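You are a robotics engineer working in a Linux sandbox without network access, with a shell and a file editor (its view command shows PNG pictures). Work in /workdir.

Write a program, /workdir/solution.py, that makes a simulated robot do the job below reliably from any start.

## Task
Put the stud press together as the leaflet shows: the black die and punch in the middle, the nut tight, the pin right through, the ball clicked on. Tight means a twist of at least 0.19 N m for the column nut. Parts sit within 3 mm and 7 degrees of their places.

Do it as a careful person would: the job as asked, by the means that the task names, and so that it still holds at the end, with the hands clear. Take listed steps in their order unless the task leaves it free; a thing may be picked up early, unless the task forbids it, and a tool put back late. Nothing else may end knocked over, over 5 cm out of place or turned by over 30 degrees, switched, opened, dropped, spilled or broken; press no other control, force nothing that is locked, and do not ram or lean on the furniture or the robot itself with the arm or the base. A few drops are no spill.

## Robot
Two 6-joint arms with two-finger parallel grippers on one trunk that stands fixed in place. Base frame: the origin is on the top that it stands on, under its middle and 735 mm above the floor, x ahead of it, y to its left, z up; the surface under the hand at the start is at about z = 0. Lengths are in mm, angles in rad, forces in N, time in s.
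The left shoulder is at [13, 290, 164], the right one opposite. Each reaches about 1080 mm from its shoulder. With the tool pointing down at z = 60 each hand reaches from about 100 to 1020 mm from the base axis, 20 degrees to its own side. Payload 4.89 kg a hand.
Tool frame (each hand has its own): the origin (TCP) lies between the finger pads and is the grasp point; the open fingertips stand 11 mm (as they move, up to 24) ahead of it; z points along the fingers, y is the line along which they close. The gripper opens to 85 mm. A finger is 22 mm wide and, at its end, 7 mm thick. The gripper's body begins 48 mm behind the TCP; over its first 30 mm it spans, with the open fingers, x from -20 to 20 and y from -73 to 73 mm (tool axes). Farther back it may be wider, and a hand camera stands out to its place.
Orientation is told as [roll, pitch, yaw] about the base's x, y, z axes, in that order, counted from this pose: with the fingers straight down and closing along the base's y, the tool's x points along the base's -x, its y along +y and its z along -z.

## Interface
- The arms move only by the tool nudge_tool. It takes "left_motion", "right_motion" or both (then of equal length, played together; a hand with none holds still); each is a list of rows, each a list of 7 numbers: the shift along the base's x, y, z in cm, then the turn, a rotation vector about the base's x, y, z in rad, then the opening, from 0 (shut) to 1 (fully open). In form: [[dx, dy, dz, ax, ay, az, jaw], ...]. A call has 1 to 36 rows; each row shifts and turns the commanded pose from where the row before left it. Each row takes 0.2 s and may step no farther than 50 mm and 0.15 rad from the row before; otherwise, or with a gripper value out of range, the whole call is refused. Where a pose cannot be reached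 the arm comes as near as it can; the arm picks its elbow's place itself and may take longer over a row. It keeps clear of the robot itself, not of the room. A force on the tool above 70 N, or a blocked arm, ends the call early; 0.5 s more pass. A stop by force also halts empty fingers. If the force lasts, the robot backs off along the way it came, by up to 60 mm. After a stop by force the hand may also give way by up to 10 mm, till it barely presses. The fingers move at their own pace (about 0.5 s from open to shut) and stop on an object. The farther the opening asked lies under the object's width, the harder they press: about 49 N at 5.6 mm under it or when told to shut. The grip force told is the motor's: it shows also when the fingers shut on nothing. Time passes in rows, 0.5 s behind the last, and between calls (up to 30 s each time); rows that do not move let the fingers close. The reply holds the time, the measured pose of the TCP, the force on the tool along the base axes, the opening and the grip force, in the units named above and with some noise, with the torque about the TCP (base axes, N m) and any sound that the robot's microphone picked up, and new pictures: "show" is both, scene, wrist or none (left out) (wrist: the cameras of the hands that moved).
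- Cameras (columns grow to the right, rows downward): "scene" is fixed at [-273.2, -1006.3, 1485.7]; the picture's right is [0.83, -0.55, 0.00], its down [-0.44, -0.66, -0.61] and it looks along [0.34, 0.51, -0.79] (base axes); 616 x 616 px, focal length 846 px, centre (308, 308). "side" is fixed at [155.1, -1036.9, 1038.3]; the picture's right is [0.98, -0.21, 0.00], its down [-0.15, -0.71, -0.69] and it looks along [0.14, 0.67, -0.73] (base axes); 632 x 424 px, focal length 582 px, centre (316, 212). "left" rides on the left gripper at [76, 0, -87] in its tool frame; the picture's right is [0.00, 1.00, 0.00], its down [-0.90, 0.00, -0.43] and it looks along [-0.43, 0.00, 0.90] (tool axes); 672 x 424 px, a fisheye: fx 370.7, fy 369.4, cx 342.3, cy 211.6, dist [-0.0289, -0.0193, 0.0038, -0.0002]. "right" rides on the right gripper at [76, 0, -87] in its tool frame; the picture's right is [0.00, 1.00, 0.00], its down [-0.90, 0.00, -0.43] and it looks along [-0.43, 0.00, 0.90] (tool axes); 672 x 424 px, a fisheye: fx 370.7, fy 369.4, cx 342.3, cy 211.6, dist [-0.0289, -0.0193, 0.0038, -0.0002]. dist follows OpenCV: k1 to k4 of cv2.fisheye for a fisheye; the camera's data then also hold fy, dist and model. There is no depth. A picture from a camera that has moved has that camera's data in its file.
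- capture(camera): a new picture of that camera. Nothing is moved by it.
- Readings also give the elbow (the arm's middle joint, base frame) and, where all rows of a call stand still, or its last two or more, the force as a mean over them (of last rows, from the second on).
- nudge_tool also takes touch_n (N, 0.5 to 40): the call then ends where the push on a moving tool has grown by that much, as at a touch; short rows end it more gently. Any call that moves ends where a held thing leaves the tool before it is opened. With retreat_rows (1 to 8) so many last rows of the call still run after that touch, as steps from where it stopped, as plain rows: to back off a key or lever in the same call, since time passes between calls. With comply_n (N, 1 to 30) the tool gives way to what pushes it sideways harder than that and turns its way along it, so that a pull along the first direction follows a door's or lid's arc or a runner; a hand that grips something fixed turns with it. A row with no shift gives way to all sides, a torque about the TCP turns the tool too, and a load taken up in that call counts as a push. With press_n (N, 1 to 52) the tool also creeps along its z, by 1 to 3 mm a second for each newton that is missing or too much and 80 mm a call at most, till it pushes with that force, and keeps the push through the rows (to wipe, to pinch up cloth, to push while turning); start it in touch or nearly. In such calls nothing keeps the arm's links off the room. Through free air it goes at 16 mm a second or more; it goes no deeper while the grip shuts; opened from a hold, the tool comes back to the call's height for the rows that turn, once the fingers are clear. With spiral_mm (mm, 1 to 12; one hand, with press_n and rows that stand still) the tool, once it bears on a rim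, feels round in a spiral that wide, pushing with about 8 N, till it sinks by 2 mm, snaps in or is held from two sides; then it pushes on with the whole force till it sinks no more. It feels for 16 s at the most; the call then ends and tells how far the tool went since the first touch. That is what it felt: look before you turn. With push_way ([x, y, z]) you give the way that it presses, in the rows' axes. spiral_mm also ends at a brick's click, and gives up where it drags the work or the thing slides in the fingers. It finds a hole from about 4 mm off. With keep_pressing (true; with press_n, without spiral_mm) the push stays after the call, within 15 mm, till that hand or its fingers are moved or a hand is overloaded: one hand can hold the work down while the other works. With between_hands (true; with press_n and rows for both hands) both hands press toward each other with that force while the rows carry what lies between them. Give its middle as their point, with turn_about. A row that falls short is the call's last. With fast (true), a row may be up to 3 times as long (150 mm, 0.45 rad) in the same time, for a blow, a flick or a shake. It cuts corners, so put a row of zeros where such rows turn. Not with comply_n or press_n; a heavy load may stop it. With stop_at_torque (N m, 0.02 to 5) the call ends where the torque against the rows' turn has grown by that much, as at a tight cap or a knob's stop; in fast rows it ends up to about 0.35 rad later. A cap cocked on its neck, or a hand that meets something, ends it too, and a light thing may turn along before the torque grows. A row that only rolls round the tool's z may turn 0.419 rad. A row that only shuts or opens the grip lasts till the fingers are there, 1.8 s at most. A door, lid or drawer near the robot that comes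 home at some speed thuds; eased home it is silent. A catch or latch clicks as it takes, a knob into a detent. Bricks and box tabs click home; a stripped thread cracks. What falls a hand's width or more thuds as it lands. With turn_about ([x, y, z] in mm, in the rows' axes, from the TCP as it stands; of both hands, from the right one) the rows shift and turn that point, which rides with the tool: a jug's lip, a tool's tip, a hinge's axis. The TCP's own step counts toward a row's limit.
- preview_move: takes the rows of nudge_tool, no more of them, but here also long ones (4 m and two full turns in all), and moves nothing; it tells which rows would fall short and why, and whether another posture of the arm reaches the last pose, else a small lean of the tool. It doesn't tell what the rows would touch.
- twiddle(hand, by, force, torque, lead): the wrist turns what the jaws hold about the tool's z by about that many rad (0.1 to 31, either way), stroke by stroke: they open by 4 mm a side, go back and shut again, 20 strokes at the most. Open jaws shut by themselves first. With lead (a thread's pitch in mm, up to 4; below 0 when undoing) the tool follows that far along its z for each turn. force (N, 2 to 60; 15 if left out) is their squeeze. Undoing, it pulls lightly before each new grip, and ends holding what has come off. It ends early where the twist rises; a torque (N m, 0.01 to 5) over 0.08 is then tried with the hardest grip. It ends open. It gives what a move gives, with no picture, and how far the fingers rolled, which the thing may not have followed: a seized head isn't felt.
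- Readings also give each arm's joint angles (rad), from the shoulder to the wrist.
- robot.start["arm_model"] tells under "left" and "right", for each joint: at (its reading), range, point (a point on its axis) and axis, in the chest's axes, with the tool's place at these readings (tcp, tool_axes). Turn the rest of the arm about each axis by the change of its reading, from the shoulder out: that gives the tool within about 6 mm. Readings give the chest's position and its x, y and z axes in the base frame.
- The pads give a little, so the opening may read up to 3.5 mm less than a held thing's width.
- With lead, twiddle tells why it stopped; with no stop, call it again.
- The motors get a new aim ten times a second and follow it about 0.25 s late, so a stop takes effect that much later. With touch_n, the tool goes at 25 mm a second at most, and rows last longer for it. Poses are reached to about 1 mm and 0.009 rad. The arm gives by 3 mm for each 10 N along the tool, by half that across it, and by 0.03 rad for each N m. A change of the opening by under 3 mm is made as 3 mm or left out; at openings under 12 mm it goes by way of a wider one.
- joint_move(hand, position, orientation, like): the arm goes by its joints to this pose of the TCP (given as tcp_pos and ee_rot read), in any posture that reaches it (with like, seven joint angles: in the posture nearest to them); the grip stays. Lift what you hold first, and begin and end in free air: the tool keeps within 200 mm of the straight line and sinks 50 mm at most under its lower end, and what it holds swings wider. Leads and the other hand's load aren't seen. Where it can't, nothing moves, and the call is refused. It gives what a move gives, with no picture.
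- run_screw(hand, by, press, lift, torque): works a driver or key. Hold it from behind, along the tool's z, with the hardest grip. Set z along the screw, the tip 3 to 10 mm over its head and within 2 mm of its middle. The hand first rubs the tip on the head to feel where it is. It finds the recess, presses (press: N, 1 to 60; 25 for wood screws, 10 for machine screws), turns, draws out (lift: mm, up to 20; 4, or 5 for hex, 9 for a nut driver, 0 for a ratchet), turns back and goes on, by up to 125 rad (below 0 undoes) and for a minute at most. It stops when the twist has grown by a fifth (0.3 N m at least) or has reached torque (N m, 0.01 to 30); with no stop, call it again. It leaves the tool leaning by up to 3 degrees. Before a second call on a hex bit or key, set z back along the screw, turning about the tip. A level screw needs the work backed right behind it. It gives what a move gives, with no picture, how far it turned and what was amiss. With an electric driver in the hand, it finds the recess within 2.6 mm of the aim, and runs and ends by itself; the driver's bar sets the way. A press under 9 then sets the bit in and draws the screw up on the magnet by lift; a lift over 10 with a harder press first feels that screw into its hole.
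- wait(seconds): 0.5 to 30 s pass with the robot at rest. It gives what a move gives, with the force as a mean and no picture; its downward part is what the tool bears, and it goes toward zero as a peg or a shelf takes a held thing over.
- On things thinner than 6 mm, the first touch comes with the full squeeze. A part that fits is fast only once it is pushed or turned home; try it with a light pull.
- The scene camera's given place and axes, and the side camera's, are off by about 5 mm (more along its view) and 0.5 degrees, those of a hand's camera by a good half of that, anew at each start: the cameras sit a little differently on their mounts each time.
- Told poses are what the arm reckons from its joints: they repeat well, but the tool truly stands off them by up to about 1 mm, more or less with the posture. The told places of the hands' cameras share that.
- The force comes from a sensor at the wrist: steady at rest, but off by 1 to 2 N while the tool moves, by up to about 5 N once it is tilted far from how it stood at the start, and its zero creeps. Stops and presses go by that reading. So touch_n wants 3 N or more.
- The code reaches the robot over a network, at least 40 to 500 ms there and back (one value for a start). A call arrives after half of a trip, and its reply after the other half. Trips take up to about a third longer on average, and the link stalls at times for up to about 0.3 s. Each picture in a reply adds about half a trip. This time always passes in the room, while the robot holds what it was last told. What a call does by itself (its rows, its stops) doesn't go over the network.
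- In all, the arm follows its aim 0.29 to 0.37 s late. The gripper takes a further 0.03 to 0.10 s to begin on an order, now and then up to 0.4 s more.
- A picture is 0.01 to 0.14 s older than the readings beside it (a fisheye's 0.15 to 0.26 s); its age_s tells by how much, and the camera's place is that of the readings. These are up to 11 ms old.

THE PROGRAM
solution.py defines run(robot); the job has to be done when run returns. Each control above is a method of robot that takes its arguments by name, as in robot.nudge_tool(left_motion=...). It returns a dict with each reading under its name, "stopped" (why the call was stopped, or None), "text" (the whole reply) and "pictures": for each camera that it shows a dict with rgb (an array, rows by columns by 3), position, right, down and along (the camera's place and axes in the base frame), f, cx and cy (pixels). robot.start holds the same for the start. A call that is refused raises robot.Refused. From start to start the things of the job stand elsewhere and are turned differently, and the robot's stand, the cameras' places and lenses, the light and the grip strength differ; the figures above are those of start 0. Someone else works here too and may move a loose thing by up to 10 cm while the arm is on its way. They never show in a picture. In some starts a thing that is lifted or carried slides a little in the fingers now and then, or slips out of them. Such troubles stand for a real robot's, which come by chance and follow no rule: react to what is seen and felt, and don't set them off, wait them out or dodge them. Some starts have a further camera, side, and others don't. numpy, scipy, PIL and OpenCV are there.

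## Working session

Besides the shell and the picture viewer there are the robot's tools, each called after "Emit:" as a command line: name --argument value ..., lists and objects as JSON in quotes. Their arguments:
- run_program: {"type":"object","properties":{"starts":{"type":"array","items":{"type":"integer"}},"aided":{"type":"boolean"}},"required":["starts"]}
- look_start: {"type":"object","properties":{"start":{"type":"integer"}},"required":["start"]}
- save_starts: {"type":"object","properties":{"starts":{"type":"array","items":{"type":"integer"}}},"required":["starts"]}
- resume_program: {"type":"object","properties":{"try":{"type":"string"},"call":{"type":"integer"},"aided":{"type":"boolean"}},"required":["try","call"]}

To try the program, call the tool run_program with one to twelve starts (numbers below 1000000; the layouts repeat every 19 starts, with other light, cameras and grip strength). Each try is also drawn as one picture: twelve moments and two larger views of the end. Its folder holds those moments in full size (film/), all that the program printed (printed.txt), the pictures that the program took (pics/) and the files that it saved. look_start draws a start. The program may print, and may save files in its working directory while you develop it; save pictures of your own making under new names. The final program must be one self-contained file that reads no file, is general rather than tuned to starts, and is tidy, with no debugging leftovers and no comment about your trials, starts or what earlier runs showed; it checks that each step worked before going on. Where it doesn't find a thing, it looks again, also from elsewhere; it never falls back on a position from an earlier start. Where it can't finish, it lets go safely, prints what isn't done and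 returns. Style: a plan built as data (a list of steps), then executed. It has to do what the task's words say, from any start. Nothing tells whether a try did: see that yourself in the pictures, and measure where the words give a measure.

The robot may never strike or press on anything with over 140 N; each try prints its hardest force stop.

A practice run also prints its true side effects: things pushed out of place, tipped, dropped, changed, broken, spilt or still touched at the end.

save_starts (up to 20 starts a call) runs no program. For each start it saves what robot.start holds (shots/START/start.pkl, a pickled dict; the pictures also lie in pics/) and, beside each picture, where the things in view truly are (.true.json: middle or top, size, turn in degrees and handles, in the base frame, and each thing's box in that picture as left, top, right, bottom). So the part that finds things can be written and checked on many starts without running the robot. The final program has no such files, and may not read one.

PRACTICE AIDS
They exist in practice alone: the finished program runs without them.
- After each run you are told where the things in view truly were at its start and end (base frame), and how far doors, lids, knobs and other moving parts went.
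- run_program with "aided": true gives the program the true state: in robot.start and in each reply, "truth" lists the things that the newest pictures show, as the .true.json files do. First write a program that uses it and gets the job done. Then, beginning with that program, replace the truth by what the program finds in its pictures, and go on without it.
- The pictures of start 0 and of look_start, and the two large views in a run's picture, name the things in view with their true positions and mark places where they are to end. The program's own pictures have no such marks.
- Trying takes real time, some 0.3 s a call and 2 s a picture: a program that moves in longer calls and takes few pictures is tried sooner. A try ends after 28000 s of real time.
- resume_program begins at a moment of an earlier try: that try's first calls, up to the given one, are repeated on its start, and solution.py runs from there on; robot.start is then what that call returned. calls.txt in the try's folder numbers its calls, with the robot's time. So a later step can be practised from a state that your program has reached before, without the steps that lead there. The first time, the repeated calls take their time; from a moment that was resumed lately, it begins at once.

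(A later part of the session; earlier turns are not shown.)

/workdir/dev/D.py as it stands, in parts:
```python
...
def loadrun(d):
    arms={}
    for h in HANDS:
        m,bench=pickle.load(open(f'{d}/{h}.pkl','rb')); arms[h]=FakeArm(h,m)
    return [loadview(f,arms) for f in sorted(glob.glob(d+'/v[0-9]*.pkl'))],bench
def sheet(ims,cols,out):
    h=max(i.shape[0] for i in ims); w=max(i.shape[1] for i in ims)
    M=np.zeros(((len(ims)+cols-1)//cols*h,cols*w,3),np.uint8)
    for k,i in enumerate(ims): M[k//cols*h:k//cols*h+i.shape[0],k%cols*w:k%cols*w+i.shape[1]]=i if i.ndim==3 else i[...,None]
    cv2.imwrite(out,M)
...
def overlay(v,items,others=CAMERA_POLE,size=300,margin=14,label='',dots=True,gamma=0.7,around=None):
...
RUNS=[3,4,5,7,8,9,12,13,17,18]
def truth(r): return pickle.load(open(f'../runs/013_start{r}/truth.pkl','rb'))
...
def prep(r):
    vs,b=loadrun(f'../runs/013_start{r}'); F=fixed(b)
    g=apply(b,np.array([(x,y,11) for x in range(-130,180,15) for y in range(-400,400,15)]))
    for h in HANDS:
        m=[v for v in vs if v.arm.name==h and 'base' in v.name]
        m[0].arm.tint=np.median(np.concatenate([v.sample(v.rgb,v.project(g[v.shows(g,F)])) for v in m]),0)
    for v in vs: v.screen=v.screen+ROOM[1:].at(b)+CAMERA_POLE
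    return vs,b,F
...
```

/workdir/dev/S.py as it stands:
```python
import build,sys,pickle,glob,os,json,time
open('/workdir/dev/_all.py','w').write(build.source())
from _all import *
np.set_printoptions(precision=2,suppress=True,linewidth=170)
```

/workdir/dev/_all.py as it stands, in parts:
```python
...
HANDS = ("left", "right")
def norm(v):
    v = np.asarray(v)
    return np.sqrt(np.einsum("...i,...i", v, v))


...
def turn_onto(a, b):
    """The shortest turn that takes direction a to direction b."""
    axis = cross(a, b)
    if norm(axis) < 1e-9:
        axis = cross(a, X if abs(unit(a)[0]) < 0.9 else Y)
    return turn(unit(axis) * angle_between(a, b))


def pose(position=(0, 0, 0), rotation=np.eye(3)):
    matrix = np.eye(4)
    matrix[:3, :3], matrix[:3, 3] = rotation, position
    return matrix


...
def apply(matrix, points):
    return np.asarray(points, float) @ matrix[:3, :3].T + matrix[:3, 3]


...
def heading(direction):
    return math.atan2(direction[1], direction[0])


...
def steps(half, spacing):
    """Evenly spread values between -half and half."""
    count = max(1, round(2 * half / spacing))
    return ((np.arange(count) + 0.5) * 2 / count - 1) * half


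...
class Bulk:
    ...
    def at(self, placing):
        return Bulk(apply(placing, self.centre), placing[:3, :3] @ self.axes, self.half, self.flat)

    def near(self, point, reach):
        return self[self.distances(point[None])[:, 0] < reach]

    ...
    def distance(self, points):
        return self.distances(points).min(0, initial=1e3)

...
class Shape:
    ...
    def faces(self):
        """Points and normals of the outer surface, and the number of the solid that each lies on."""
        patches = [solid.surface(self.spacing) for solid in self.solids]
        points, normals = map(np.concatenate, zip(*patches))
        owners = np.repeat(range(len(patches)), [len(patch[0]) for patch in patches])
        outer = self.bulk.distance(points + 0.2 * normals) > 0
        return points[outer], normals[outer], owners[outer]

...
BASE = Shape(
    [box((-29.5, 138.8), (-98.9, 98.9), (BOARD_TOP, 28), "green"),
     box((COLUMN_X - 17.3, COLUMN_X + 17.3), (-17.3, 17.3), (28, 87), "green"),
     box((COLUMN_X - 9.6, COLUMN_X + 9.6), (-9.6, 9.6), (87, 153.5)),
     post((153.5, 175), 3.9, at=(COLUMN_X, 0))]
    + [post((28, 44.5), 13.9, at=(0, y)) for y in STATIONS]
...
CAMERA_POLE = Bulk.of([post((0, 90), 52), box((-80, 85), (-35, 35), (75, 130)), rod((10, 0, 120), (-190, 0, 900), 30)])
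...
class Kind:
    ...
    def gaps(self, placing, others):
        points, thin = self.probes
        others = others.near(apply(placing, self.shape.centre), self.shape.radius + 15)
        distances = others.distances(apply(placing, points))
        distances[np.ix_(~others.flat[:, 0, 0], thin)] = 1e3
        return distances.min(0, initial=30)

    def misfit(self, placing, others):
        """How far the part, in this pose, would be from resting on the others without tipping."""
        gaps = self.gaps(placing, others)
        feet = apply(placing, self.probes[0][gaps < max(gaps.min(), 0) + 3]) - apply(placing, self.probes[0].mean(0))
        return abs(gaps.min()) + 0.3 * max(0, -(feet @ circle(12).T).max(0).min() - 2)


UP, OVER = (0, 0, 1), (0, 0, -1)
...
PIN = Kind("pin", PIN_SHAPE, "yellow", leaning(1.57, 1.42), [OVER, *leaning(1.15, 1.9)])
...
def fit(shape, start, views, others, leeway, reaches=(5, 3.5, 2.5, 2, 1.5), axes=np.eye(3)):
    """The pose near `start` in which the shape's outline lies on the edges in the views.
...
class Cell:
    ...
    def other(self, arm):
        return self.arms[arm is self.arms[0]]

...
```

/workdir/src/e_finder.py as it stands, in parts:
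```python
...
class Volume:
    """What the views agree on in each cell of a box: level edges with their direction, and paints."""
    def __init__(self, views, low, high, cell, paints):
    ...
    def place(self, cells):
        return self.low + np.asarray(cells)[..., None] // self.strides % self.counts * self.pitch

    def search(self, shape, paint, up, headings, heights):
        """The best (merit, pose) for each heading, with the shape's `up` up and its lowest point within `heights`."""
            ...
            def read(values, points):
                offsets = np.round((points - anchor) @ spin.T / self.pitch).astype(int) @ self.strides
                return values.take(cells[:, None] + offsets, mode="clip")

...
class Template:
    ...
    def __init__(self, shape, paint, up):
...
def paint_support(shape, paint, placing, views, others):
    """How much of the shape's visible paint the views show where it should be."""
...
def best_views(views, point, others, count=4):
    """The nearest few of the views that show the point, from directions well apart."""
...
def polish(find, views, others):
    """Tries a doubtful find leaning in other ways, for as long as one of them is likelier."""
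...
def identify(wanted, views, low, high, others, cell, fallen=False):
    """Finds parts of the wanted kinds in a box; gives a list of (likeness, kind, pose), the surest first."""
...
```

```bash
cd /workdir && cat src/e_finder.py src/f_cell.py dev/D.py
```

```text
# ---------------------------------------------------------------- finding things

def ramp(values, low, high):
    return np.clip((values - low) / (high - low), 0, 1)


def paint_share(colours, paint):
    """How likely each of these colours (log RGB, with the board's at 0) is that paint."""
    red, green, blue = np.moveaxis(colours, -1, 0)
    warm, yellow = red - green, green - blue
    if paint == "green":
        return ramp(yellow - warm, 0.1, 0.25) * ramp(-warm, 0.1, 0.2)
    if paint == "blue":
        return ramp(-yellow, 0.2, 0.32) * ramp(-warm, 0.1, 0.2)
    if paint == "yellow":
        return np.maximum(ramp(yellow, 0.28, 0.5), 0.6 * ramp(red, 0.35, 0.5) * ramp(yellow, -0.1, 0.1))
    if paint == "red":
        return ramp(warm - 0.25 * yellow, 0.2, 0.4)
    neutral = ramp(np.maximum(abs(warm + 0.04), abs(yellow + 0.06)), 0.36, 0.22)
    return neutral * (ramp(green, -0.5, -0.95) if paint == "black" else ramp(green, -1.05, -0.7))


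class Volume:
    """What the views agree on in each cell of a box: level edges with their direction, and paints."""

    def __init__(self, views, low, high, cell, paints):
        self.low, self.pitch = np.array(low, float), np.array([cell, cell, 2 * cell])
        self.counts = np.ceil((high - self.low) / self.pitch / [4, 4, 1]).astype(int) * [4, 4, 1]
        self.strides = np.array([1, self.counts[0], self.counts[0] * self.counts[1]])
        size = tuple(map(int, self.counts[:2]))
        sparse = [np.arange(1.5, count, 4) for count in size]
        floor = self.low + np.stack([*np.meshgrid(*sparse), np.zeros((len(sparse[1]), len(sparse[0])))], -1) * cell
        sums = np.zeros((3 + len(paints), *self.counts[::-1]), np.float32)
        for view in views:
            blur = max(0.7, 0.45 * cell * view.focal[0] / max(view.eye[2], norm(view.eye - floor).min()))
            image = np.dstack([view.colours(blur), view.free])
            for level, layer in enumerate(np.moveaxis(sums, 1, 0)):
                pixels = cv2.resize(view.project(floor + Z * level * self.pitch[2]).astype(np.float32), size)
                flat = view.sample(image, pixels)
                weight = cv2.erode(flat[..., 3], np.ones((3, 3)))
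                left, top, width, height = cv2.boundingRect((weight > 0).astype(np.uint8))
                if min(width, height) < 3:
                    continue
                window = np.s_[top:top + height, left:left + width]
                colours = np.ascontiguousarray(flat[window][..., :3])
                along, across = (cv2.Sobel(colours, cv2.CV_32F, *order, scale=1 / 8) for order in ((1, 0), (0, 1)))
                a, b, c = (np.einsum("...i,...i", *pair) for pair in ((along, along), (across, across), (along, across)))
                shares = [paint_share(colours, paint) for paint in paints]
                for total, term in zip(layer, [1, (a - b) / (a + b + 0.003), 2 * c / (a + b + 0.003), *shares]):
                    total[window] += weight[window] * term
        sums[1:] /= np.maximum(sums[0], 1.7)
        sums = sums.reshape(len(sums), -1)
        self.edges, self.paints = sums[1:3], dict(zip(paints, sums[3:]))

    def place(self, cells):
        return self.low + np.asarray(cells)[..., None] // self.strides % self.counts * self.pitch

    def search(self, shape, paint, up, headings, heights):
        """The best (merit, pose) for each heading, with the shape's `up` up and its lowest point within `heights`."""
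        tilt = turn_onto(up, Z)
        template = Template(shape, paint, tuple(unit(up)))
        coloured = paint in self.paints
        evidence = self.paints.get(paint)
        anchor = template.painted[0] if coloured else template.edges[0]
        first, last = np.clip(np.round((np.add(heights, anchor[2] - template.foot) - self.low[2]) / self.pitch[2]), 0, None).astype(int)
        band = np.s_[first * self.strides[2]:(last + 1) * self.strides[2]]
        starts = band.start + np.flatnonzero((evidence[band] if coloured else np.hypot(*self.edges[:, band])) > 0.3)
        for angle in headings if len(starts) else ():
            spin, cells, merit = turn(Z * angle), starts, 0.0

            def read(values, points):
                offsets = np.round((points - anchor) @ spin.T / self.pitch).astype(int) @ self.strides
                return values.take(cells[:, None] + offsets, mode="clip")

            for chunk, keep in ((np.s_[:2], 0.25), (np.s_[2:8], 0.2), (np.s_[8:20], 0.2), (np.s_[20:], 1)):
                directions = 2 * (template.directions[chunk] + angle)
                merit = merit - sum(read(values, template.edges[chunk]) @ (wave(directions) * template.level[chunk])
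                                    for values, wave in zip(self.edges, (np.cos, np.sin)))
                if coloured:
                    merit = merit + (read(evidence, template.painted[chunk]) - 0.6 * read(evidence, template.halo[chunk])).sum(1)
                count = min(len(cells), max(150, int(keep * len(cells))))
                best = np.argpartition(-merit, count - 1)[:count]
                cells, merit = cells[best], merit[best]
            places, merit = self.place(cells[np.argsort(-merit)]), -np.sort(-merit)
            for _ in range(30 if len(headings) == 1 else 5):
                if not len(merit):
                    break
                yield merit[0] / Template.COUNT, pose(places[0] - spin @ anchor, spin @ tilt)
                apart = norm((places - places[0])[:, :2]) > 12
                places, merit = places[apart], merit[apart]


@lru_cache(maxsize=None)
class Template:
    """Samples of a shape as seen from above: on its edges, on its paint and just beside it."""
    COUNT = 60

    def __init__(self, shape, paint, up):
        tilt, pick = turn_onto(up, Z), np.random.default_rng(0).permutation

        def some(count):
            return np.resize(pick(count), self.COUNT)

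        points, tangents = (values @ tilt.T for values in shape.outline(shape.centre + 2000 * np.array(up)))
        level = np.flatnonzero(abs(tangents[:, 2]) < 0.8)
        odds = rarity(tangents[level])
        level = np.random.default_rng(0).choice(level, self.COUNT, len(level) < self.COUNT, odds / odds.sum())
        self.edges, self.directions = points[level], np.arctan2(tangents[level, 1], tangents[level, 0])
        self.level = norm(tangents[level, :2])
        points, normals, _ = shape.painted(paint)
        painted = points - 1.5 * normals
        self.painted = painted[some(len(painted))] @ tilt.T
        self.painted[0] = self.painted[(shape.bulk.distance(self.painted @ tilt) - 0.02 * self.painted[:, 2]).argmin()]
        halo = points + 6 * normals
        halo = halo[np.isinf(shape.bulk.hit(halo + 200 * np.array(up), -np.array([up]), -4))]
        self.halo, self.foot = halo[some(len(halo))] @ tilt.T, (shape.skin @ up).min()


def paint_support(shape, paint, placing, views, others):
    """How much of the shape's visible paint the views show where it should be."""
    faces = shape.painted(paint)
    points, normals, owners = (values[::1 + len(values) // 200] for values in faces)
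    points, normals = apply(placing, points), normals @ placing[:3, :3].T
    seen, sums = np.zeros((2, len(shape.solids)))
    for view in views:
        shown = (normals * unit(view.eye - points)).sum(1) > 0.3
        shown[shown] = view.shows(points[shown], others + shape.bulk.at(placing))
        np.add.at(seen, owners[shown], 1)
        np.add.at(sums, owners[shown], paint_share(view.shade(view.sample(view.soft, view.project(points[shown]))), paint))
    return math.exp(np.average(np.log((sums + 0.1) / (seen + 0.1)), weights=np.minimum(seen, 15))) if seen.any() else 0.0


def best_views(views, point, others, count=4):
    """The nearest few of the views that show the point, from directions well apart."""
    costs = {view: norm(view.eye - point) / 200 + norm(view.project(point) - view.centre) / 400
             for view in views if view.shows(point[None], others)[0]}
    chosen = []
    while costs and len(chosen) < count:
        chosen.append(min(costs, key=costs.get))
        costs = {view: cost + 2 * max(0, 0.6 - angle_between(view.eye - point, chosen[-1].eye - point))
                 for view, cost in costs.items() if view is not chosen[-1]}
    return chosen


def likeness(kind, placing, views, others):
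    """From 0 to 1, how well the views show a part of this kind in this pose."""
    return edge_support(kind.shape, placing, views, others) * math.sqrt(paint_support(kind.shape, kind.paint, placing, views, others))


def refine(kind, guess, views, others):
    """Fits the part to the views again and again while that makes it likelier; gives (likeness, kind, pose)."""
    scale = np.mean([view.focal[0] / norm(view.eye - apply(guess, kind.shape.centre)) for view in views])
    reach, best = scale * (2.5 + 0.04 * kind.shape.radius), (-1, kind, guess)
    for _ in range(3):
        placing = fit(kind.shape, best[2], views, others, (3, 3, 1.5, 0.1, 0.1, 0.1), np.geomspace(max(reach, 3), 1.6, 4))
        score = likeness(kind, placing, views, others) - 0.03 * max(0, kind.misfit(placing, others) - 1.5)
        gain, best = score - best[0], max(best, (score, kind, placing), key=lambda find: find[0])
        if gain < 0.02 or score < 0.2:
            break
    return best


def polish(find, views, others):
    """Tries a doubtful find leaning in other ways, for as long as one of them is likelier."""
    for _ in range(3):
        score, kind, placing = find
        if score < 0.72:
            middle = apply(placing, kind.probes[0].mean(0))
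            find = max((refine(kind, turned(placing, turn(0.17 * axis), middle), views, others) for axis in circle(6)),
                       key=lambda find: find[0])
        if find[0] < score + 0.015:
            return score, kind, placing
    return find


def identify(wanted, views, low, high, others, cell, fallen=False):
    """Finds parts of the wanted kinds in a box; gives a list of (likeness, kind, pose), the surest first."""
    volume = Volume(views, low, high, cell, sorted({kind.paint for kind in wanted} - {"grey"}))
    finds = []
    for kind in dict.fromkeys(wanted):
        guesses = []
        for up in kind.rests + kind.falls * fallen:
            count = 1 if kind.round and abs(up[2]) == 1 else max(16, round(np.pi * kind.shape.radius / cell))
            guesses += volume.search(kind.shape, kind.paint, up, steps(np.pi, 2 * np.pi / count), (-2, high[2] if fallen else 21))
        rested = []
        for merit, guess in sorted(guesses, key=lambda guess: -guess[0])[:500]:
            sunk = kind.gaps(guess, others).min()
            if abs(sunk) < 11:
                guess = shifted(guess, -Z * sunk)
                rested.append((merit - 0.02 * abs(sunk) - 0.06 * kind.misfit(guess, others), guess))
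            if len(rested) > 60 * wanted.count(kind) + 60:
                break
        tried = []
        for merit, guess in sorted(rested, key=lambda guess: -guess[0]):
            centre = apply(guess, kind.shape.centre)
            near = [other for other in tried if norm(apply(other, kind.shape.centre) - centre) < 0.5 * kind.shape.radius + 6]
            if len(near) >= 4 or any(kind.apart(guess, other) < 0.15 * kind.shape.radius + 6 for other in near):
                continue
            tried.append(guess)
            chosen = best_views(views, centre, others[:0])
            if len(chosen) > 1:
                finds.append(refine(kind, guess, chosen, others))
            if len(tried) >= 4 + 4 * wanted.count(kind):
                break
    chosen, wanted = [], list(wanted)
    for find in sorted(finds, key=lambda find: -find[0] - 0.002 * min(find[1].shape.radius, 40)):
        score, kind, placing = find[:3]
        inner = apply(placing, kind.shape.faces[0][::5] - 2.5 * kind.shape.faces[1][::5])
        if kind in wanted and all(other[1].shape.bulk.at(other[2]).distance(inner).min() > -1.5 for other in chosen):
            chosen.append(polish(find, best_views(views, apply(placing, kind.shape.centre), others[:0]), others))
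            wanted.remove(kind)
    identify.finds = finds
    return chosen
# ---------------------------------------------------------------- moving about

UNKNOWN = Bulk.of([box((150, 900), (-900, 900), (-50, 200))])  # what is kept clear of until the bench is found
LOOSE_PARTS = Bulk.of([box((-200, 380), (-540, 600), (0, 100))])  # and until the parts are found


def ball_bulk(spheres):
    count = len(spheres)
    return Bulk(spheres[:, None, :3], np.tile(np.eye(3), (count, 1, 1)), np.tile(spheres[:, None, 3:], 3),
                np.zeros((count, 1, 3), bool))


def looking(eye, target, yaw):
    """The tool's pose in which its camera stands at `eye` and has `target` a little clear of the fingers."""
    rotation = tool_rotation(unit(target - eye), yaw) @ turn(Y * 0.32)
    return pose(eye - rotation @ CAMERA_MOUNT[:3, 3], rotation)


class Cell:
    """The two arms, and what is known of the things around them."""

    def __init__(self, robot):
        self.robot, self.arms = robot, [Arm(robot, name) for name in HANDS]
        self.bench, self.parts, self.surveyed = None, [], False

    def other(self, arm):
        return self.arms[arm is self.arms[0]]

    def things(self, *but):
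        """All that is known to stand about, other than the robot and the parts named."""
        if self.bench is None:
            return CAMERA_POLE
        bulk = (BASE.bulk + BOARD.bulk + HOLDERS + ROOM).at(self.bench) + CAMERA_POLE
        for part in self.parts:
            if part.pose is not None and not part.grip and part not in but:
                bulk += part.shape.bulk.at(part.pose)
        return bulk

    def obstacles(self, *but):
        if self.surveyed:
            return self.things(*but)
        return self.things(*but) + (UNKNOWN if self.bench is None else LOOSE_PARTS.at(self.bench))

    def stance(self, arm, tool, obstacles, spare=0.08):
        """The arm's posture at this pose if its links are clear of the obstacles and of each other."""
        posture = arm.posture(tool, spare)
        if posture is None or sphere_gap(posture.hand, np.concatenate([posture.trunk, posture.forearm[:-2]])) < 300 * spare:
            return None
        links = np.concatenate([posture.trunk[8:], posture.forearm, posture.wrist])
        clear = (obstacles.distance(links[:, :3]) - links[:, 3]).min() > 150 * spare
        return posture if clear and sphere_gap(posture.wrist, posture.trunk) > 200 * spare else None

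    def clearance(self, arm, tool, obstacles):
        """How near the hand and its load come to the obstacles."""
        shapes = [(shape, tool) for shape in gripper(round(arm.opening))]
        if arm.load:
            shapes.append((arm.load.shape, tool @ arm.load.grip.hold))
        return min(gap(shape, placing, obstacles) for shape, placing in shapes)

    def route(self, arm, goal, obstacles):
        """The lowest clear way to the goal, as (waypoints, postures on the way); None if there is none."""
        start, margin = arm.aim, 18
        first, last = (min(margin, self.clearance(arm, tool, obstacles) - 1.5) for tool in (start, goal))
        ways = [([goal], [min(first, last) if norm(goal[:3, 3] - start[:3, 3]) < 40 else margin])]
        for outward, height in itertools.product((0, 480, 600), np.arange(min(start[2, 3], goal[2, 3]), 420, 25)):
            up, over = (shifted(tool, Z * max(0, height - tool[2, 3])) for tool in (start, goal))
            if outward:
                legs = arm.leg(up, over, 20)
                middle = legs[len(legs) // 2]
                radial = (middle[:3, 3] - arm.root) * [1, 1, 0]
                ways.append(([up, shifted(middle, unit(radial) * outward - radial), over, goal], [first, margin, margin, last]))
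            else:
                ways.append(([up, over, goal], [first, margin, last]))
        for way, margins in ways:
            postures = []
            for tool, margin in [(tool, margin) for a, b, margin in zip([start] + way, way, margins) for tool in arm.leg(a, b, 20)]:
                postures.append(self.stance(arm, tool, obstacles, 0.03))
                if postures[-1] is None or self.clearance(arm, tool, obstacles) < margin:
                    break
            else:
                return way, postures
        return None

    def make_room(self, arm, postures):
        """Move this arm out of the way of the other's postures, unless it is clear of them."""
        spheres = np.concatenate([posture.spheres for posture in postures])
        if sphere_gap(arm.posture(arm.aim, -1).spheres, spheres) > 45:
            return
        other = self.other(arm)
        obstacles = self.obstacles() + ball_bulk(other.posture(other.aim, -1).spheres)
        for swing, reach in ((0.3, 400), (0.15, 400), (0, 380), (0.6, 380), (1.0, 380), (1.6, 380), (2.2, 380)):
            if self.bench is None and swing > 0:
                continue
            rotation = turn(Z * swing * arm.side)
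            park = pose(arm.root + rotation @ [reach, arm.offset, 190], rotation @ DOWN)
            posture = self.stance(arm, park, obstacles)
            if posture and sphere_gap(posture.spheres, spheres) > 45 and (found := self.route(arm, park, obstacles)):
                arm.move(*found[0])
                return
        raise Setback(f"the {arm.name} arm is in the way")

    def travel(self, arm, goal, then=(), show=False):
        """Go to the goal by a clear way; the other arm also makes room for the poses that are to follow."""
        found = self.route(arm, goal, self.obstacles())
        if found is None:
            raise Setback(f"no clear way for the {arm.name} arm")
        self.make_room(self.other(arm), found[1] + [arm.posture(tool, -1) for tool in then])
        arm.move(*found[0], show=show)

    def view(self, arm):
        other = self.other(arm)
        own = arm.posture(arm.tool, -1)
        screen = ball_bulk(np.concatenate([own.trunk, other.posture(other.tool, -1).spheres[:-len(HAND_SPHERES)]]))
        for hand in self.arms:
            for shape in gripper(round(min(hand.width, OPEN))):
                screen += shape.bulk.at(hand.tool)
        return View(arm.picture(), arm, screen)

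    def look(self, arm, target, spots):
        """A view of the target from the first of the spots, given as (eye, yaw), that the hand can get to."""
        for eye, yaw in spots:
            tool, obstacles = looking(eye, target, yaw), self.obstacles()
            if self.stance(arm, tool, obstacles) and self.clearance(arm, tool, obstacles) > 25:
                try:
                    self.travel(arm, tool, show=True)
                    return self.view(arm)
                except Dropped:
                    raise
                except Setback:
                    continue
        return None

    def look_closely(self, arm, target, size, earlier=(), pitch=0.7, but=()):
        """A slanting view of the target from near by, from another side than the earlier views."""
        spots, things = [], self.things(*but)
        outward = heading(target - arm.root)
        for distance, slant, swing in itertools.product((165, 200, 250, 320), (pitch, 0.6 * pitch), steps(2.7, 0.3)):
            sight = turn(Z * (outward + swing)) @ [math.sin(slant), 0, -math.cos(slant)]
            eye = target - (distance + size) * sight
            alike = sum(max(0, 0.85 - angle_between(sight, target - view.eye)) for view in earlier)
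            hidden = things.hit(target[None], -sight[None], -6)[0] < distance
            cost = distance / 100 + 2 * (pitch - slant) + 0.25 * abs(swing) + 4 * alike + 2 * hidden
            spots.append((cost + 0.15 * abs(outward + swing - arm.yaw_of(arm.aim)), eye, outward + swing))
        return self.look(arm, target, [spot[1:] for spot in sorted(spots, key=lambda spot: spot[0])])
from S import *
class FakeArm:
    def __init__(s,name,mount): s.name=name; s.mount=mount; s.tint=None
def loadview(f,arm):
    d=pickle.load(open(f,'rb')); v=View.__new__(View)
    for k in ('rgb','told','focal','centre','lens','size'): setattr(v,k,d[k])
    v.screen=Bulk(*d['screen']); v.arm=arm[d['hand']]; v.camera=v.told@v.arm.mount; v.name=os.path.basename(f)[:-4]; v.data=d
    return v
def loadrun(d):
    arms={}
    for h in HANDS:
        m,bench=pickle.load(open(f'{d}/{h}.pkl','rb')); arms[h]=FakeArm(h,m)
    return [loadview(f,arms) for f in sorted(glob.glob(d+'/v[0-9]*.pkl'))],bench
def sheet(ims,cols,out):
    h=max(i.shape[0] for i in ims); w=max(i.shape[1] for i in ims)
    M=np.zeros(((len(ims)+cols-1)//cols*h,cols*w,3),np.uint8)
    for k,i in enumerate(ims): M[k//cols*h:k//cols*h+i.shape[0],k%cols*w:k%cols*w+i.shape[1]]=i if i.ndim==3 else i[...,None]
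    cv2.imwrite(out,M)
def plain(v,sc=1,mask=False):
    im=(255*(v.rgb[...,::-1]/255.)**0.75)
    if mask: im=im*(0.5+0.5*v.free[...,None])
    im=cv2.resize(im.astype(np.uint8)[::-1,::-1],None,fx=sc,fy=sc,interpolation=cv2.INTER_AREA)
    cv2.putText(im,v.name,(3,12),0,0.45,(0,255,255),1); return im
def overlay(v,items,others=CAMERA_POLE,size=300,margin=14,label='',dots=True,gamma=0.7,around=None):
    uv=np.concatenate([v.project(apply(T,Trace(v,sh,T,others).points)) for sh,T in items])
    al=np.concatenate([v.project(apply(T,sh.skin)) for sh,T in (around or items)])
    c=(al.min(0)+al.max(0))/2; half=(al.max(0)-al.min(0)).max()/2+margin; sc=size/2/half
    M=np.array([[-sc,0,size/2+sc*c[0]],[0,-sc,size/2+sc*c[1]]])
    im=cv2.warpAffine((255*(v.rgb[...,::-1]/255.)**gamma).astype(np.uint8),M,(size,size),flags=cv2.INTER_CUBIC)
    if dots:
        for p in uv@M[:,:2].T+M[:,2]: cv2.circle(im,(int(p[0]*16),int(p[1]*16)),12,(255,0,255),-1,cv2.LINE_AA,4)
    cv2.putText(im,label or v.name,(3,12),0,0.42,(0,255,255),1)
    return im
RUNS=[3,4,5,7,8,9,12,13,17,18]
def truth(r): return pickle.load(open(f'../runs/013_start{r}/truth.pkl','rb'))
def fixed(b): return (BASE.bulk+BOARD.bulk+HOLDERS+ROOM).at(b)+CAMERA_POLE
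KINDS={'stud die':BRASS_DIE,'eyelet die':BLACK_DIE,'stud punch':BRASS_PUNCH,'eyelet punch':BLACK_PUNCH,'return spring':SPRING,'column nut':NUT,'thick washer':WASHER,'handle ball':KNOB,'press head':HEAD,'press lever':LEVER,'edge fence':FENCE,'pivot pin':PIN}
def prep(r):
    vs,b=loadrun(f'../runs/013_start{r}'); F=fixed(b)
    g=apply(b,np.array([(x,y,11) for x in range(-130,180,15) for y in range(-400,400,15)]))
    for h in HANDS:
        m=[v for v in vs if v.arm.name==h and 'base' in v.name]
        m[0].arm.tint=np.median(np.concatenate([v.sample(v.rgb,v.project(g[v.shows(g,F)])) for v in m]),0)
    for v in vs: v.screen=v.screen+ROOM[1:].at(b)+CAMERA_POLE
    return vs,b,F
def judge(finds,T):
    out=[]
    for t in T:
        k=KINDS[t['name']]; c=[(norm(apply(f[2],k.shape.centre)-t['centre']),i) for i,f in enumerate(finds) if f[1] is k]
        if not c: out.append((k.name,None)); continue
        d,i=min(c); f=finds[i]; tilt=math.degrees(angle_between(f[2][:3,2],Z))
        if k.twins: tilt=min(tilt,180-tilt)
        dy=0
        if not k.round and t['tilt']<45: m=180 if k is FENCE else 360; dy=(math.degrees(heading(f[2][:3,0]))-90-t['yaw']+m/2)%m-m/2
        out.append((k.name,d,0 if k is KNOB else tilt-t['tilt'],dy,f[0],f,t))
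    return out
```

```bash
cd /workdir && cat dev/S.py dev/x_collect.py dev/t10.py dev/t11.py dev/t12.py; head -60 truth_all.txt
```

```text
import build,sys,pickle,glob,os,json,time
open('/workdir/dev/_all.py','w').write(build.source())
from _all import *
np.set_printoptions(precision=2,suppress=True,linewidth=170)
import pickle, time
_n=[0]
def log(*a):
    open('log.txt','a').write(' '.join(str(np.round(x,2).tolist()) if isinstance(x,(np.ndarray,float)) else str(x) for x in a)+'\n')
def keep(view,tag):
    pickle.dump(dict(rgb=view.rgb,told=view.told,focal=view.focal,centre=view.centre,lens=view.lens,size=view.size,hand=view.arm.name,
        screen=list(vars(view.screen).values()),tool=view.arm.tool,width=view.arm.width,truth=view.arm.reply.get('truth')),open('v%03d_%s.pkl'%(_n[0],tag),'wb')); _n[0]+=1
def spot(target,dist,pitch,azimuth,yaw=None):
    return target-dist*turn(Z*azimuth)@[math.sin(pitch),0,-math.cos(pitch)], azimuth if yaw is None else yaw
def find_base(cell,arm):
    target=np.array([400.,0,0])
    view=cell.look(arm,target,[(np.array([260,0,400.]),0)]); keep(view,'base')
    w=[t for t in cell.robot.start['truth'] if 'washer' in t['name']][0]['centre']
    cell.bench=pose((w[0]+15,w[1]-345,0)); return [view]
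class P:
    grip=None
    def __init__(s,t):
        s.name=t['name']; s.c=np.array(t['centre']); s.r=norm(t['size'])/2; s.pose=pose(s.c*[1,1,0]); top=t['foot_top_z'][1]
        s.shape=Shape([post((0,top),s.r*0.9)])
def run(robot):
    cell=Cell(robot); t0=time.time()
    pickle.dump(robot.start.get('truth'),open('truth.pkl','wb'))
    for arm in cell.arms:
        views=find_base(cell,arm) if cell.bench is None else []
        target=apply(cell.bench,(45,0,40))
        for d,p,a in ((380,0.15,0),(250,0.55,-1.3*arm.side),(240,0.7,0),(250,0.55,1.3*arm.side))[len(views):]:
            v=cell.look(arm,target,[spot(target,d+e,p,a) for e in (0,40,80)])
            if v: views.append(v); keep(v,'base')
        t=time.time(); arm.mount,cell.bench,err=calibrate(views,cell.bench,cell.things())
        log(arm.name,'mount',arm.mount[:3,3],rotvec_of(arm.mount[:3,:3])*1e3,'bench',cell.bench[:3,3],heading(cell.bench[:3,0])*1e3,'err',err,len(views),time.time()-t,arm.reply['clock'])
        pickle.dump((arm.mount,cell.bench),open(arm.name+'.pkl','wb'))
        for ex,tx,y in ((-70,-120,130),(20,30,130),(130,170,130),(130,170,370),(20,30,370),(-70,-120,370)):
            target=apply(cell.bench,(tx,y*arm.side*1.05,0))
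            v=cell.look(arm,target,[(apply(cell.bench,(ex+dx,(y-dy)*arm.side,390)),yaw*arm.side) for dx,dy,yaw in ((0,0,0),(40,0,0),(0,50,0),(40,50,0),(0,0,-1.2),(0,0,1.2),(80,50,0),(120,50,0))])
            log('survey',ex,y,v and v.eye,v and arm.yaw_of(arm.tool),arm.reply['clock'],time.time()-t0)
            if v: keep(v,'survey')
    cell.parts=[P(t) for t in robot.start['truth']]; cell.surveyed=True
    for arm in cell.arms[::-1]:
        for part in sorted(cell.parts,key=lambda p:p.c[1]):
            if (part.c[1]>cell.bench[1,3])!=(arm.side>0): continue
            views=[]
            for k in range(4 if 'ball' in part.name else 2):
                t=time.time(); v=cell.look_closely(arm,part.c,part.r*0.8,views,1.0 if 'ball' in part.name else 0.7,[part])
                log(part.name,v and norm(v.eye-part.c),v and arm.yaw_of(arm.tool),time.time()-t)
                if v: views.append(v); keep(v,part.name.replace(' ','_'))
from D import *
ims=[]
for r in map(int,sys.argv[1:]) if sys.argv[1:] else RUNS:
    vs,b,F=prep(r); T=truth(r); sv=[v for v in vs if 'survey' in v.name]; t=time.time()
    finds=identify([KINDS[t['name']] for t in T],sv,apply(b,(-280,-545,0)),apply(b,(370,590,100)),F,2.5)
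    J=judge(finds,T); good=lambda j:j[1]<4 and abs(j[2])<12 and abs(j[3])<4
    print(r,round(time.time()-t,1),'min %.2f'%min(j[4] for j in J if j[1] is not None and good(j)),' '.join(f'{j[0]}:none' if j[1] is None else f'[{j[0]} d{j[1]:.0f} t{j[2]:.0f} y{j[3]:.0f} s{j[4]:.2f}]' for j in J if j[1] is None or not good(j)),flush=True)
    for f in finds:
        if not any(j[1] is not None and j[5] is f and good(j) for j in J):
            for v in best_views(sv,apply(f[2],f[1].shape.centre),F[:0])[:2]: ims.append(overlay(v,[(f[1].shape,f[2])],F,160,10,f'{r} {f[1].name} {f[0]:.2f}'))
if ims: sheet(ims[:50],10,'../tmp/a.png')
from D import *
# close-range identification on the saved close views
ims=[]; stats={}
only=[a for a in sys.argv[1:] if not a.isdigit()]
for r in [int(a) for a in sys.argv[1:] if a.isdigit()] or RUNS:
    vs,b,F=prep(r); T=truth(r); cv=[v for v in vs if 'survey' not in v.name and 'base' not in v.name]; t0=time.time(); line=''
    for t in T:
        k=KINDS[t['name']]; c=np.array(t['centre'])
        if only and k.name.split()[-1] not in only: continue
        mine=[v for v in cv if t['name'].replace(' ','_') in v.name and norm(v.project(c)-[342,167])<22][:2]
        if (r,k.name) in((7,'head'),) or (r==12 and c[1]==-450): continue
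        w=np.array([1,1,0])*(k.shape.radius+35)
        finds=identify([k],mine,(c-w)*[1,1,0],(c+w)*[1,1,0]+Z*(2*min(k.shape.radius,40)+32),F,1.5 if k.shape.radius<50 else 2)
        j=judge(finds,[t])[0]
        if j[1] is None: line+=f' {k.name}:none({len(mine)})'; f=(0,k,pose(c-k.shape.centre))
        else:
            f=j[5]; stats.setdefault(k.name,[]).append([*(apply(f[2],k.shape.centre)-c),j[2],j[3],j[4]])
            if j[1]<2.5 and abs(j[2])<6 and abs(j[3])<2 and j[4]>0.4: continue
            line+=f' [{j[0]} d{j[1]:.0f} t{j[2]:.0f} y{j[3]:.0f} s{j[4]:.2f}]'
        ims+=[overlay(v,[(k.shape,f[2])],F,200,10,f'{r} {k.name} {f[0]:.2f}',j[1] is not None) for v in mine]
    print(r,round(time.time()-t0,1),line,flush=True)
for n,s in stats.items(): s=np.array(s); print(n,len(s),'med',np.median(s,0),'mad',1.48*np.median(abs(s-np.median(s,0)),0),'min',s[:,5].min().round(2))
if ims: sheet(ims[:40],8,'../tmp/b.png')
from D import *
ims=[]
for r in (9,4,5):
    vs,b,F=prep(r); t=[t for t in truth(r) if 'nut' in t['name']][0]; c=np.array(t['centre']); sv=[v for v in vs if 'survey' in v.name]
    V=Volume(sv,apply(b,(-280,-545,0)),apply(b,(370,590,100)),2.5,[]); g=[]
    for up in NUT.rests: g+=V.search(NUT.shape,'grey',up,steps(np.pi,2*np.pi/(1 if up==UP else 21)),(-2,21))
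    g.sort(key=lambda x:-x[0]); print(r,len(g),[round(x[0],2) for x in g[:200:20]],[(i,round(x[0],2),round(math.acos(x[1][2,2]),1)) for i,x in enumerate(g) if norm(apply(x[1],NUT.shape.centre)-c)<8][:5])
    ims+=[overlay(v,[(NUT.shape,pose(c-NUT.shape.centre))],F,200,25,dots=False) for v in best_views(sv,c,F[:0])]
sheet(ims,8,'../tmp/a.png')
== start 0 ['scene', 'right', 'left', 'side'] [551.9, 99.3, 261.7] [618.6, -441.8, 280.4] [-0.2, 0.1, 164.1]
    column nut [404.0, 350.0, 19.0] [31.0, 31.0, 15.0] 77.0 0 [11.0, 26.0] 
    edge fence [208.0, 226.0, 28.0] [172.0, 14.0, 34.0] -114.0 0 [11.0, 45.0] 
    eyelet die [222.0, -337.0, 24.0] [22.0, 22.0, 26.0] 94.0 0 [11.0, 37.0] 
    eyelet punch [389.0, -390.0, 43.0] [20.0, 20.0, 64.0] -178.0 0 [11.0, 75.0] 
    handle ball [629.0, 301.0, 15.0] [33.0, 33.0, 29.0] -58.0 0 [0.0, 29.0] 
    pivot pin [450.0, -394.0, 27.0] [21.0, 21.0, 60.0] 24.0 91 [16.0, 39.0] 
    press head [464.0, 169.0, 48.0] [140.0, 145.0, 73.0] -179.0 0 [11.0, 84.0] 
    press lever [462.0, -262.0, 58.0] [132.0, 99.0, 93.0] -32.0 0 [11.0, 104.0] 
    return spring [261.0, -342.0, 23.0] [17.0, 17.0, 24.0] -19.0 0 [11.0, 35.0] 
    return spring [262.0, -455.0, 23.0] [17.0, 17.0, 24.0] 112.0 0 [11.0, 35.0] 
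    return spring [287.0, -36.0, 23.0] [17.0, 17.0, 24.0] 105.0 0 [11.0, 35.0] 
    stud die [235.0, -295.0, 26.0] [22.0, 22.0, 26.0] -90.0 0 [13.0, 39.0] 
    stud die [280.0, -155.0, 24.0] [22.0, 22.0, 26.0] 42.0 0 [11.0, 37.0] 
    stud punch [347.0, -201.0, 43.0] [20.0, 20.0, 64.0] 8.0 0 [11.0, 75.0] 
    stud punch [355.0, -295.0, 43.0] [20.0, 20.0, 64.0] -90.0 0 [11.0, 75.0] 
    thick washer [330.0, 285.0, 23.0] [34.0, 34.0, 7.0] -90.0 0 [19.0, 26.0] 
== start 1 ['scene', 'right', 'left', 'side'] [587.6, 179.9, 283.3] [510.5, -233.4, 363.2] [-0.1, -0.0, 164.0]
    column nut [442.0, 404.0, 19.0] [31.0, 31.0, 15.0] -166.0 0 [11.0, 26.0] 
    edge fence [208.0, 159.0, 28.0] [172.0, 14.0, 34.0] 79.0 0 [11.0, 45.0] 
    eyelet die [241.0, -283.0, 24.0] [22.0, 22.0, 26.0] 61.0 0 [11.0, 37.0] 
    eyelet punch [375.0, -270.0, 43.0] [20.0, 20.0, 64.0] -19.0 0 [11.0, 75.0] 
    handle ball [507.0, 363.0, 26.0] [33.0, 33.0, 29.0] -166.0 0 [11.0, 40.0] 
    pivot pin [449.0, -294.0, 27.0] [21.0, 21.0, 60.0] 24.0 91 [16.0, 39.0] 
    press head [373.0, 245.0, 48.0] [140.0, 145.0, 73.0] 73.0 0 [11.0, 84.0] 
    press lever [467.0, -170.0, 58.0] [132.0, 99.0, 93.0] -90.0 0 [11.0, 104.0] 
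    return spring [208.0, 46.0, 23.0] [17.0, 17.0, 24.0] 169.0 0 [11.0, 35.0] 
    return spring [220.0, -240.0, 23.0] [17.0, 17.0, 24.0] 12.0 0 [11.0, 35.0] 
    return spring [505.0, -297.0, 23.0] [17.0, 17.0, 24.0] 52.0 0 [11.0, 35.0] 
    stud die [235.0, -195.0, 26.0] [22.0, 22.0, 26.0] -90.0 0 [13.0, 39.0] 
    stud die [291.0, -60.0, 24.0] [22.0, 22.0, 26.0] 3.0 0 [11.0, 37.0] 
    stud punch [328.0, -97.0, 43.0] [20.0, 20.0, 64.0] 96.0 0 [11.0, 75.0] 
    stud punch [355.0, -195.0, 43.0] [20.0, 20.0, 64.0] -90.0 0 [11.0, 75.0] 
    thick washer [330.0, 385.0, 23.0] [34.0, 34.0, 7.0] -90.0 0 [19.0, 26.0] 
== start 2 ['scene', 'right', 'left', 'side'] [561.0, 11.2, 332.8] [581.5, -467.9, 330.8] [-0.0, 0.2, 164.0]
    column nut [392.0, 317.0, 19.0] [31.0, 31.0, 15.0] 2.0 0 [11.0, 26.0] 
    edge fence [89.0, 92.0, 17.0] [172.0, 14.0, 34.0] -79.0 0 [0.0, 34.0] 
    eyelet die [190.0, -343.0, 24.0] [22.0, 22.0, 26.0] -81.0 0 [11.0, 37.0] 
    eyelet punch [282.0, -309.0, 43.0] [20.0, 20.0, 64.0] -20.0 0 [11.0, 75.0] 
    handle ball [477.0, 330.0, 26.0] [33.0, 33.0, 29.0] 149.0 0 [11.0, 40.0] 
    pivot pin [399.0, -344.0, 27.0] [21.0, 21.0, 60.0] 24.0 91 [16.0, 39.0] 
    press head [364.0, 205.0, 48.0] [140.0, 145.0, 73.0] -90.0 0 [11.0, 84.0] 
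    press lever [409.0, -219.0, 58.0] [132.0, 99.0, 93.0] -90.0 0 [11.0, 104.0] 
    return spring [215.0, -72.0, 23.0] [17.0, 17.0, 24.0] 138.0 0 [11.0, 35.0] 
    return spring [357.0, -450.0, 8.0] [17.0, 17.0, 24.0] 177.0 90 [-3.0, 19.0] 
    return spring [474.0, -94.0, 23.0] [17.0, 17.0, 24.0] 61.0 0 [11.0, 35.0] 
    stud die [185.0, -180.0, 26.0] [22.0, 22.0, 26.0] -90.0 0 [13.0, 39.0] 
    stud die [194.0, -266.0, 24.0] [22.0, 22.0, 26.0] -147.0 0 [11.0, 37.0] 
    stud punch [279.0, -157.0, 43.0] [20.0, 20.0, 64.0] 70.0 0 [11.0, 75.0] 
    stud punch [305.0, -245.0, 43.0] [20.0, 20.0, 64.0] -90.0 0 [11.0, 75.0] 
    thick washer [280.0, 335.0, 23.0] [34.0, 34.0, 7.0] -90.0 0 [19.0, 26.0] 
== start 3 ['scene', 'right', 'left', 'side'] [543.3, 138.7, 310.3] [553.0, -470.8, 273.2] [0.0, 0.1, 164.1]
    column nut [463.0, 383.0, 8.0] [31.0, 31.0, 15.0] 26.0 0 [0.0, 15.0] 
    edge fence [189.0, 286.0, 26.0] [172.0, 14.0, 34.0] 162.0 6 [0.0, 53.0] 
    eyelet die [269.0, -379.0, 24.0] [22.0, 22.0, 26.0] 102.0 0 [11.0, 37.0] 
    eyelet punch [314.0, -339.0, 43.0] [20.0, 20.0, 64.0] 176.0 0 [11.0, 75.0] 
    handle ball [519.0, 350.0, 26.0] [33.0, 33.0, 29.0] -112.0 0 [11.0, 40.0] 
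    pivot pin [449.0, -394.0, 27.0] [21.0, 21.0, 60.0] 24.0 91 [16.0, 39.0] 
    press head [414.0, 155.0, 48.0] [140.0, 145.0, 73.0] -90.0 0 [11.0, 84.0] 
    press lever [467.0, -270.0, 58.0] [132.0, 99.0, 93.0] -90.0 0 [11.0, 104.0] 
```

View /workdir/start0/pics/000_scene.png

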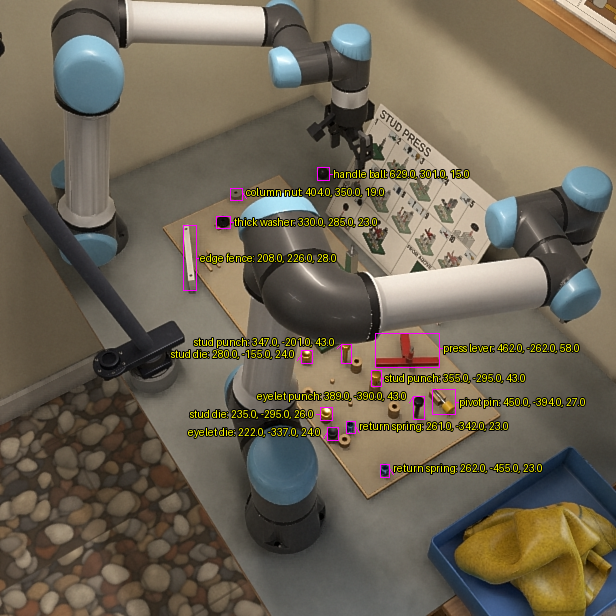

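View /workdir/start0/pics/000_left.png

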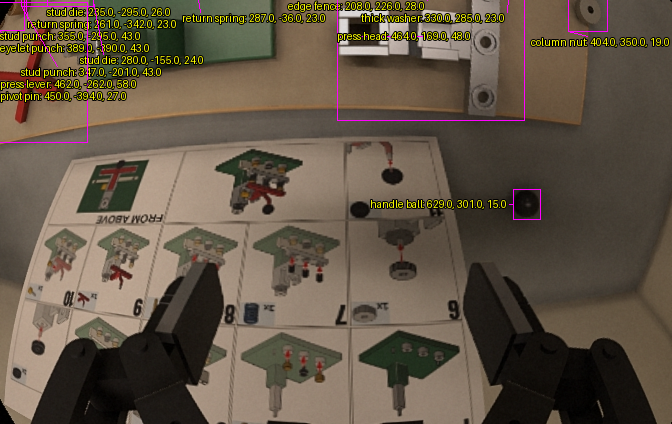

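```bash
cd /workdir && python3 - <<'E'
import re
p='src/e_finder.py'; s=open(p).read()
s=s.replace('''    def __init__(self, views, low, high, cell, paints):
        self.low''','''    def __init__(self, views, low, high, cell, paints, known):
        self.low''')
s=s.replace('''        self.edges, self.paints = sums[1:3], dict(zip(paints, sums[3:]))
''','''        marked = np.flatnonzero(sum(abs(values) for values in sums[1:]) > 0.3)
        places = self.place(marked)
        for k in range(len(known.half)):
            sums[:, marked[known[k:k + 1].distance(places) < 1.5]] = 0
        self.edges, self.paints = sums[1:3], dict(zip(paints, sums[3:]))
''')
s=s.replace('''"""What the views agree on in each cell of a box: level edges with their direction, and paints."""''','''"""What the views agree on in each cell of a box, outside the known things: level edges, and paints."""''')
s=s.replace('''    volume = Volume(views, low, high, cell, sorted({kind.paint for kind in wanted} - {"grey"}))
''','''    known = others.near((low + high) / 2, norm(high - low) / 2)
    volume = Volume(views, low, high, cell, sorted({kind.paint for kind in wanted} - {"grey"}), known)
''')
s=s.replace('''        score, kind, placing = find[:3]
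        inner = apply(placing, kind.shape.faces[0][::5] - 2.5 * kind.shape.faces[1][::5])
        if kind in wanted and all(other[1].shape.bulk.at(other[2]).distance(inner).min() > -1.5 for other in chosen):
            chosen.append(polish(find, best_views(views, apply(placing, kind.shape.centre), others[:0]), others))
            wanted.remove(kind)
    identify.finds = finds
    return chosen''','''        _, kind, placing = find
        inner = apply(placing, kind.shape.faces[0][::5] - 2.5 * kind.shape.faces[1][::5])
        apart = all(other[1].shape.bulk.at(other[2]).distance(inner).min() > -1.5 for other in chosen)
        if kind in wanted and apart and kind.gaps(placing, others).min() > -5:
            chosen.append(polish(find, best_views(views, apply(placing, kind.shape.centre), others[:0]), others))
            wanted.remove(kind)
    return chosen''')
open(p,'w').write(s)
E
cd dev && cat > t13.py <<'E'
from D import *
for r in RUNS:
    vs,b=loadrun(f'../runs/013_start{r}'); line=''
    for h in HANDS:
      for pick in ((0,1),(0,2)):
        m=[v for v in vs if v.arm.name==h and 'base' in v.name]; m=[m[k] for k in pick]; t=time.time()
        for v in m: v.camera=v.told
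        m[0].arm.tint=np.median(m[0].rgb[60:260,140:540].reshape(-1,3),0)
        V=Volume(m,(120,-350,0),np.array((600,350,100)),4,['green'],CAMERA_POLE)
        g=sorted(V.search(BASE,'green',UP,steps(1.0,0.05),(10,12)),key=lambda x:-x[0])
        out=[]
        for merit,P in g[:4]:
            P=fit(BASE,pose(P[:3,3]*[1,1,0],P[:3,:3]),m,CAMERA_POLE,(6,6,3,0,0,0.05),(10,7,5,3))
            out.append((paint_support(BASE,'green',P,m,CAMERA_POLE),merit,P))
        s,merit,P=max(out,key=lambda x:x[1])
        line+=' | s%.2f m%.2f d%s y%.3f'%(s,merit,np.round(P[:3,3]-b[:3,3]).astype(int)[:2],heading(P[:3,0]))
    print(r,line,round(time.time()-t,1))
E
python3 t13.py; python3 t10.py
```

```text
3  | s0.94 m1.40 d[-3 -2] y-0.002 | s0.97 m1.40 d[-1 -3] y-0.002 | s0.91 m1.42 d[-1 -1] y-0.002 | s0.91 m1.39 d[-2  0] y-0.000 0.3
4  | s0.96 m1.34 d[-2  0] y-0.002 | s0.97 m1.37 d[-3  1] y-0.005 | s0.91 m1.44 d[ 2 -3] y-0.007 | s0.92 m1.39 d[-1 -4] y-0.003 0.3
5  | s0.84 m1.31 d[2 0] y-0.004 | s0.92 m1.32 d[4 2] y-0.006 | s0.88 m1.35 d[-1  2] y-0.004 | s0.91 m1.35 d[1 2] y-0.002 0.3
7  | s0.85 m1.31 d[ 1 -5] y0.013 | s0.91 m1.30 d[ 2 -4] y0.003 | s0.84 m1.16 d[-5 -5] y0.015 | s0.85 m1.31 d[-6 -3] y0.007 0.3
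8  | s0.95 m1.39 d[-2  1] y-0.000 | s0.99 m1.42 d[-2  0] y-0.000 | s0.96 m1.42 d[-1  1] y0.003 | s0.94 m1.38 d[0 1] y0.003 0.3
9  | s0.96 m1.42 d[ 0 -4] y0.006 | s0.99 m1.43 d[ 2 -3] y0.010 | s0.91 m1.42 d[-3  3] y0.000 | s0.91 m1.40 d[1 4] y0.001 0.3
12  | s0.92 m1.43 d[ 3 -1] y0.002 | s0.98 m1.42 d[5 1] y-0.000 | s0.88 m1.41 d[ 1 -2] y-0.003 | s0.91 m1.40 d[-1 -2] y0.001 0.3
13  | s0.96 m1.40 d[-1 -2] y0.001 | s0.99 m1.39 d[-1 -2] y-0.000 | s0.88 m1.45 d[0 1] y-0.002 | s0.91 m1.41 d[2 1] y-0.001 0.3
17  | s0.86 m1.36 d[ 2 -2] y0.003 | s0.94 m1.35 d[4 0] y-0.000 | s0.87 m1.37 d[-1 -1] y-0.003 | s0.88 m1.34 d[-2  0] y-0.004 0.3
18  | s0.95 m1.37 d[-3 -2] y-0.008 | s0.99 m1.37 d[-1 -3] y-0.004 | s0.93 m1.45 d[-1 -1] y-0.004 | s0.91 m1.35 d[-3  0] y-0.001 0.3
3 22.8 min 0.56 
4 25.1 min 0.49 
5 22.8 min 0.51 
7 22.9 min 0.57 [fence d29 t-9 y0 s0.44] [spring d7 t3 y0 s0.64] pin:none
8 24.2 min 0.58 [brass punch d4 t5 y0 s0.68]
9 21.3 min 0.59 nut:none
12 21.0 min 0.55 
13 20.0 min 0.60 
17 24.1 min 0.50 
18 24.6 min 0.52 [fence d8 t-11 y0 s0.64]
```

```bash
cd /workdir/dev && cat > t14.py <<'E'
from D import *
import cProfile,pstats
for r in (7,3):
    vs,b,F=prep(r); T=truth(r); sv=[v for v in vs if 'survey' in v.name]
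    t=time.time(); V=Volume(sv,apply(b,(-280,-545,0)),apply(b,(370,590,100)),2.5,['yellow','black','red','blue'],F[:0]); print(time.time()-t,(abs(V.edges).sum(0)+sum(V.paints.values())>0.3).sum())
    t=time.time(); V=Volume(sv,apply(b,(-280,-545,0)),apply(b,(370,590,100)),2.5,['yellow','black','red','blue'],F); print(time.time()-t)
    c=np.array([t for t in T if 'pin' in t['name']][0]['centre'])
    for s,k,P in identify([PIN],sv,c*[1,1,0]-[80,80,0],c*[1,1,0]+[80,80,100],F,2.5): print(s,apply(P,k.shape.centre)-c,P[:3,2],k.gaps(P,F).min(),k.misfit(P,F))
    P=pose(c+[0,29.75,0],turn_onto(Z,-Y)); print(c-b[:3,3],PIN.gaps(P,F).min(),PIN.misfit(P,F))
    ims=[overlay(v,[(PIN.shape,P)],F[:0],300,10) for v in vs if 'pin' in v.name]
sheet(ims,4,'../tmp/a.png')
E
python3 t14.py
```

```text
2.170077085494995 525107
2.6498351097106934
0.7228952211273877 [ 1.71 -0.16 -0.12] [-0.04 -1.   -0.02] 0.054082376992958814 1.7249436290973876
[ 104.01 -333.37   26.73] -0.9809552483327957 2.3960368682502686
2.056729793548584 538507
2.7441115379333496
0.7103537685683345 [-0.45 -0.07 -1.1 ] [ 0.05 -1.   -0.02] -1.5939015047044836 3.3462373935874545
[ 103.5  -334.45   26.73] -0.3151846583289091 2.0248217740198253
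```

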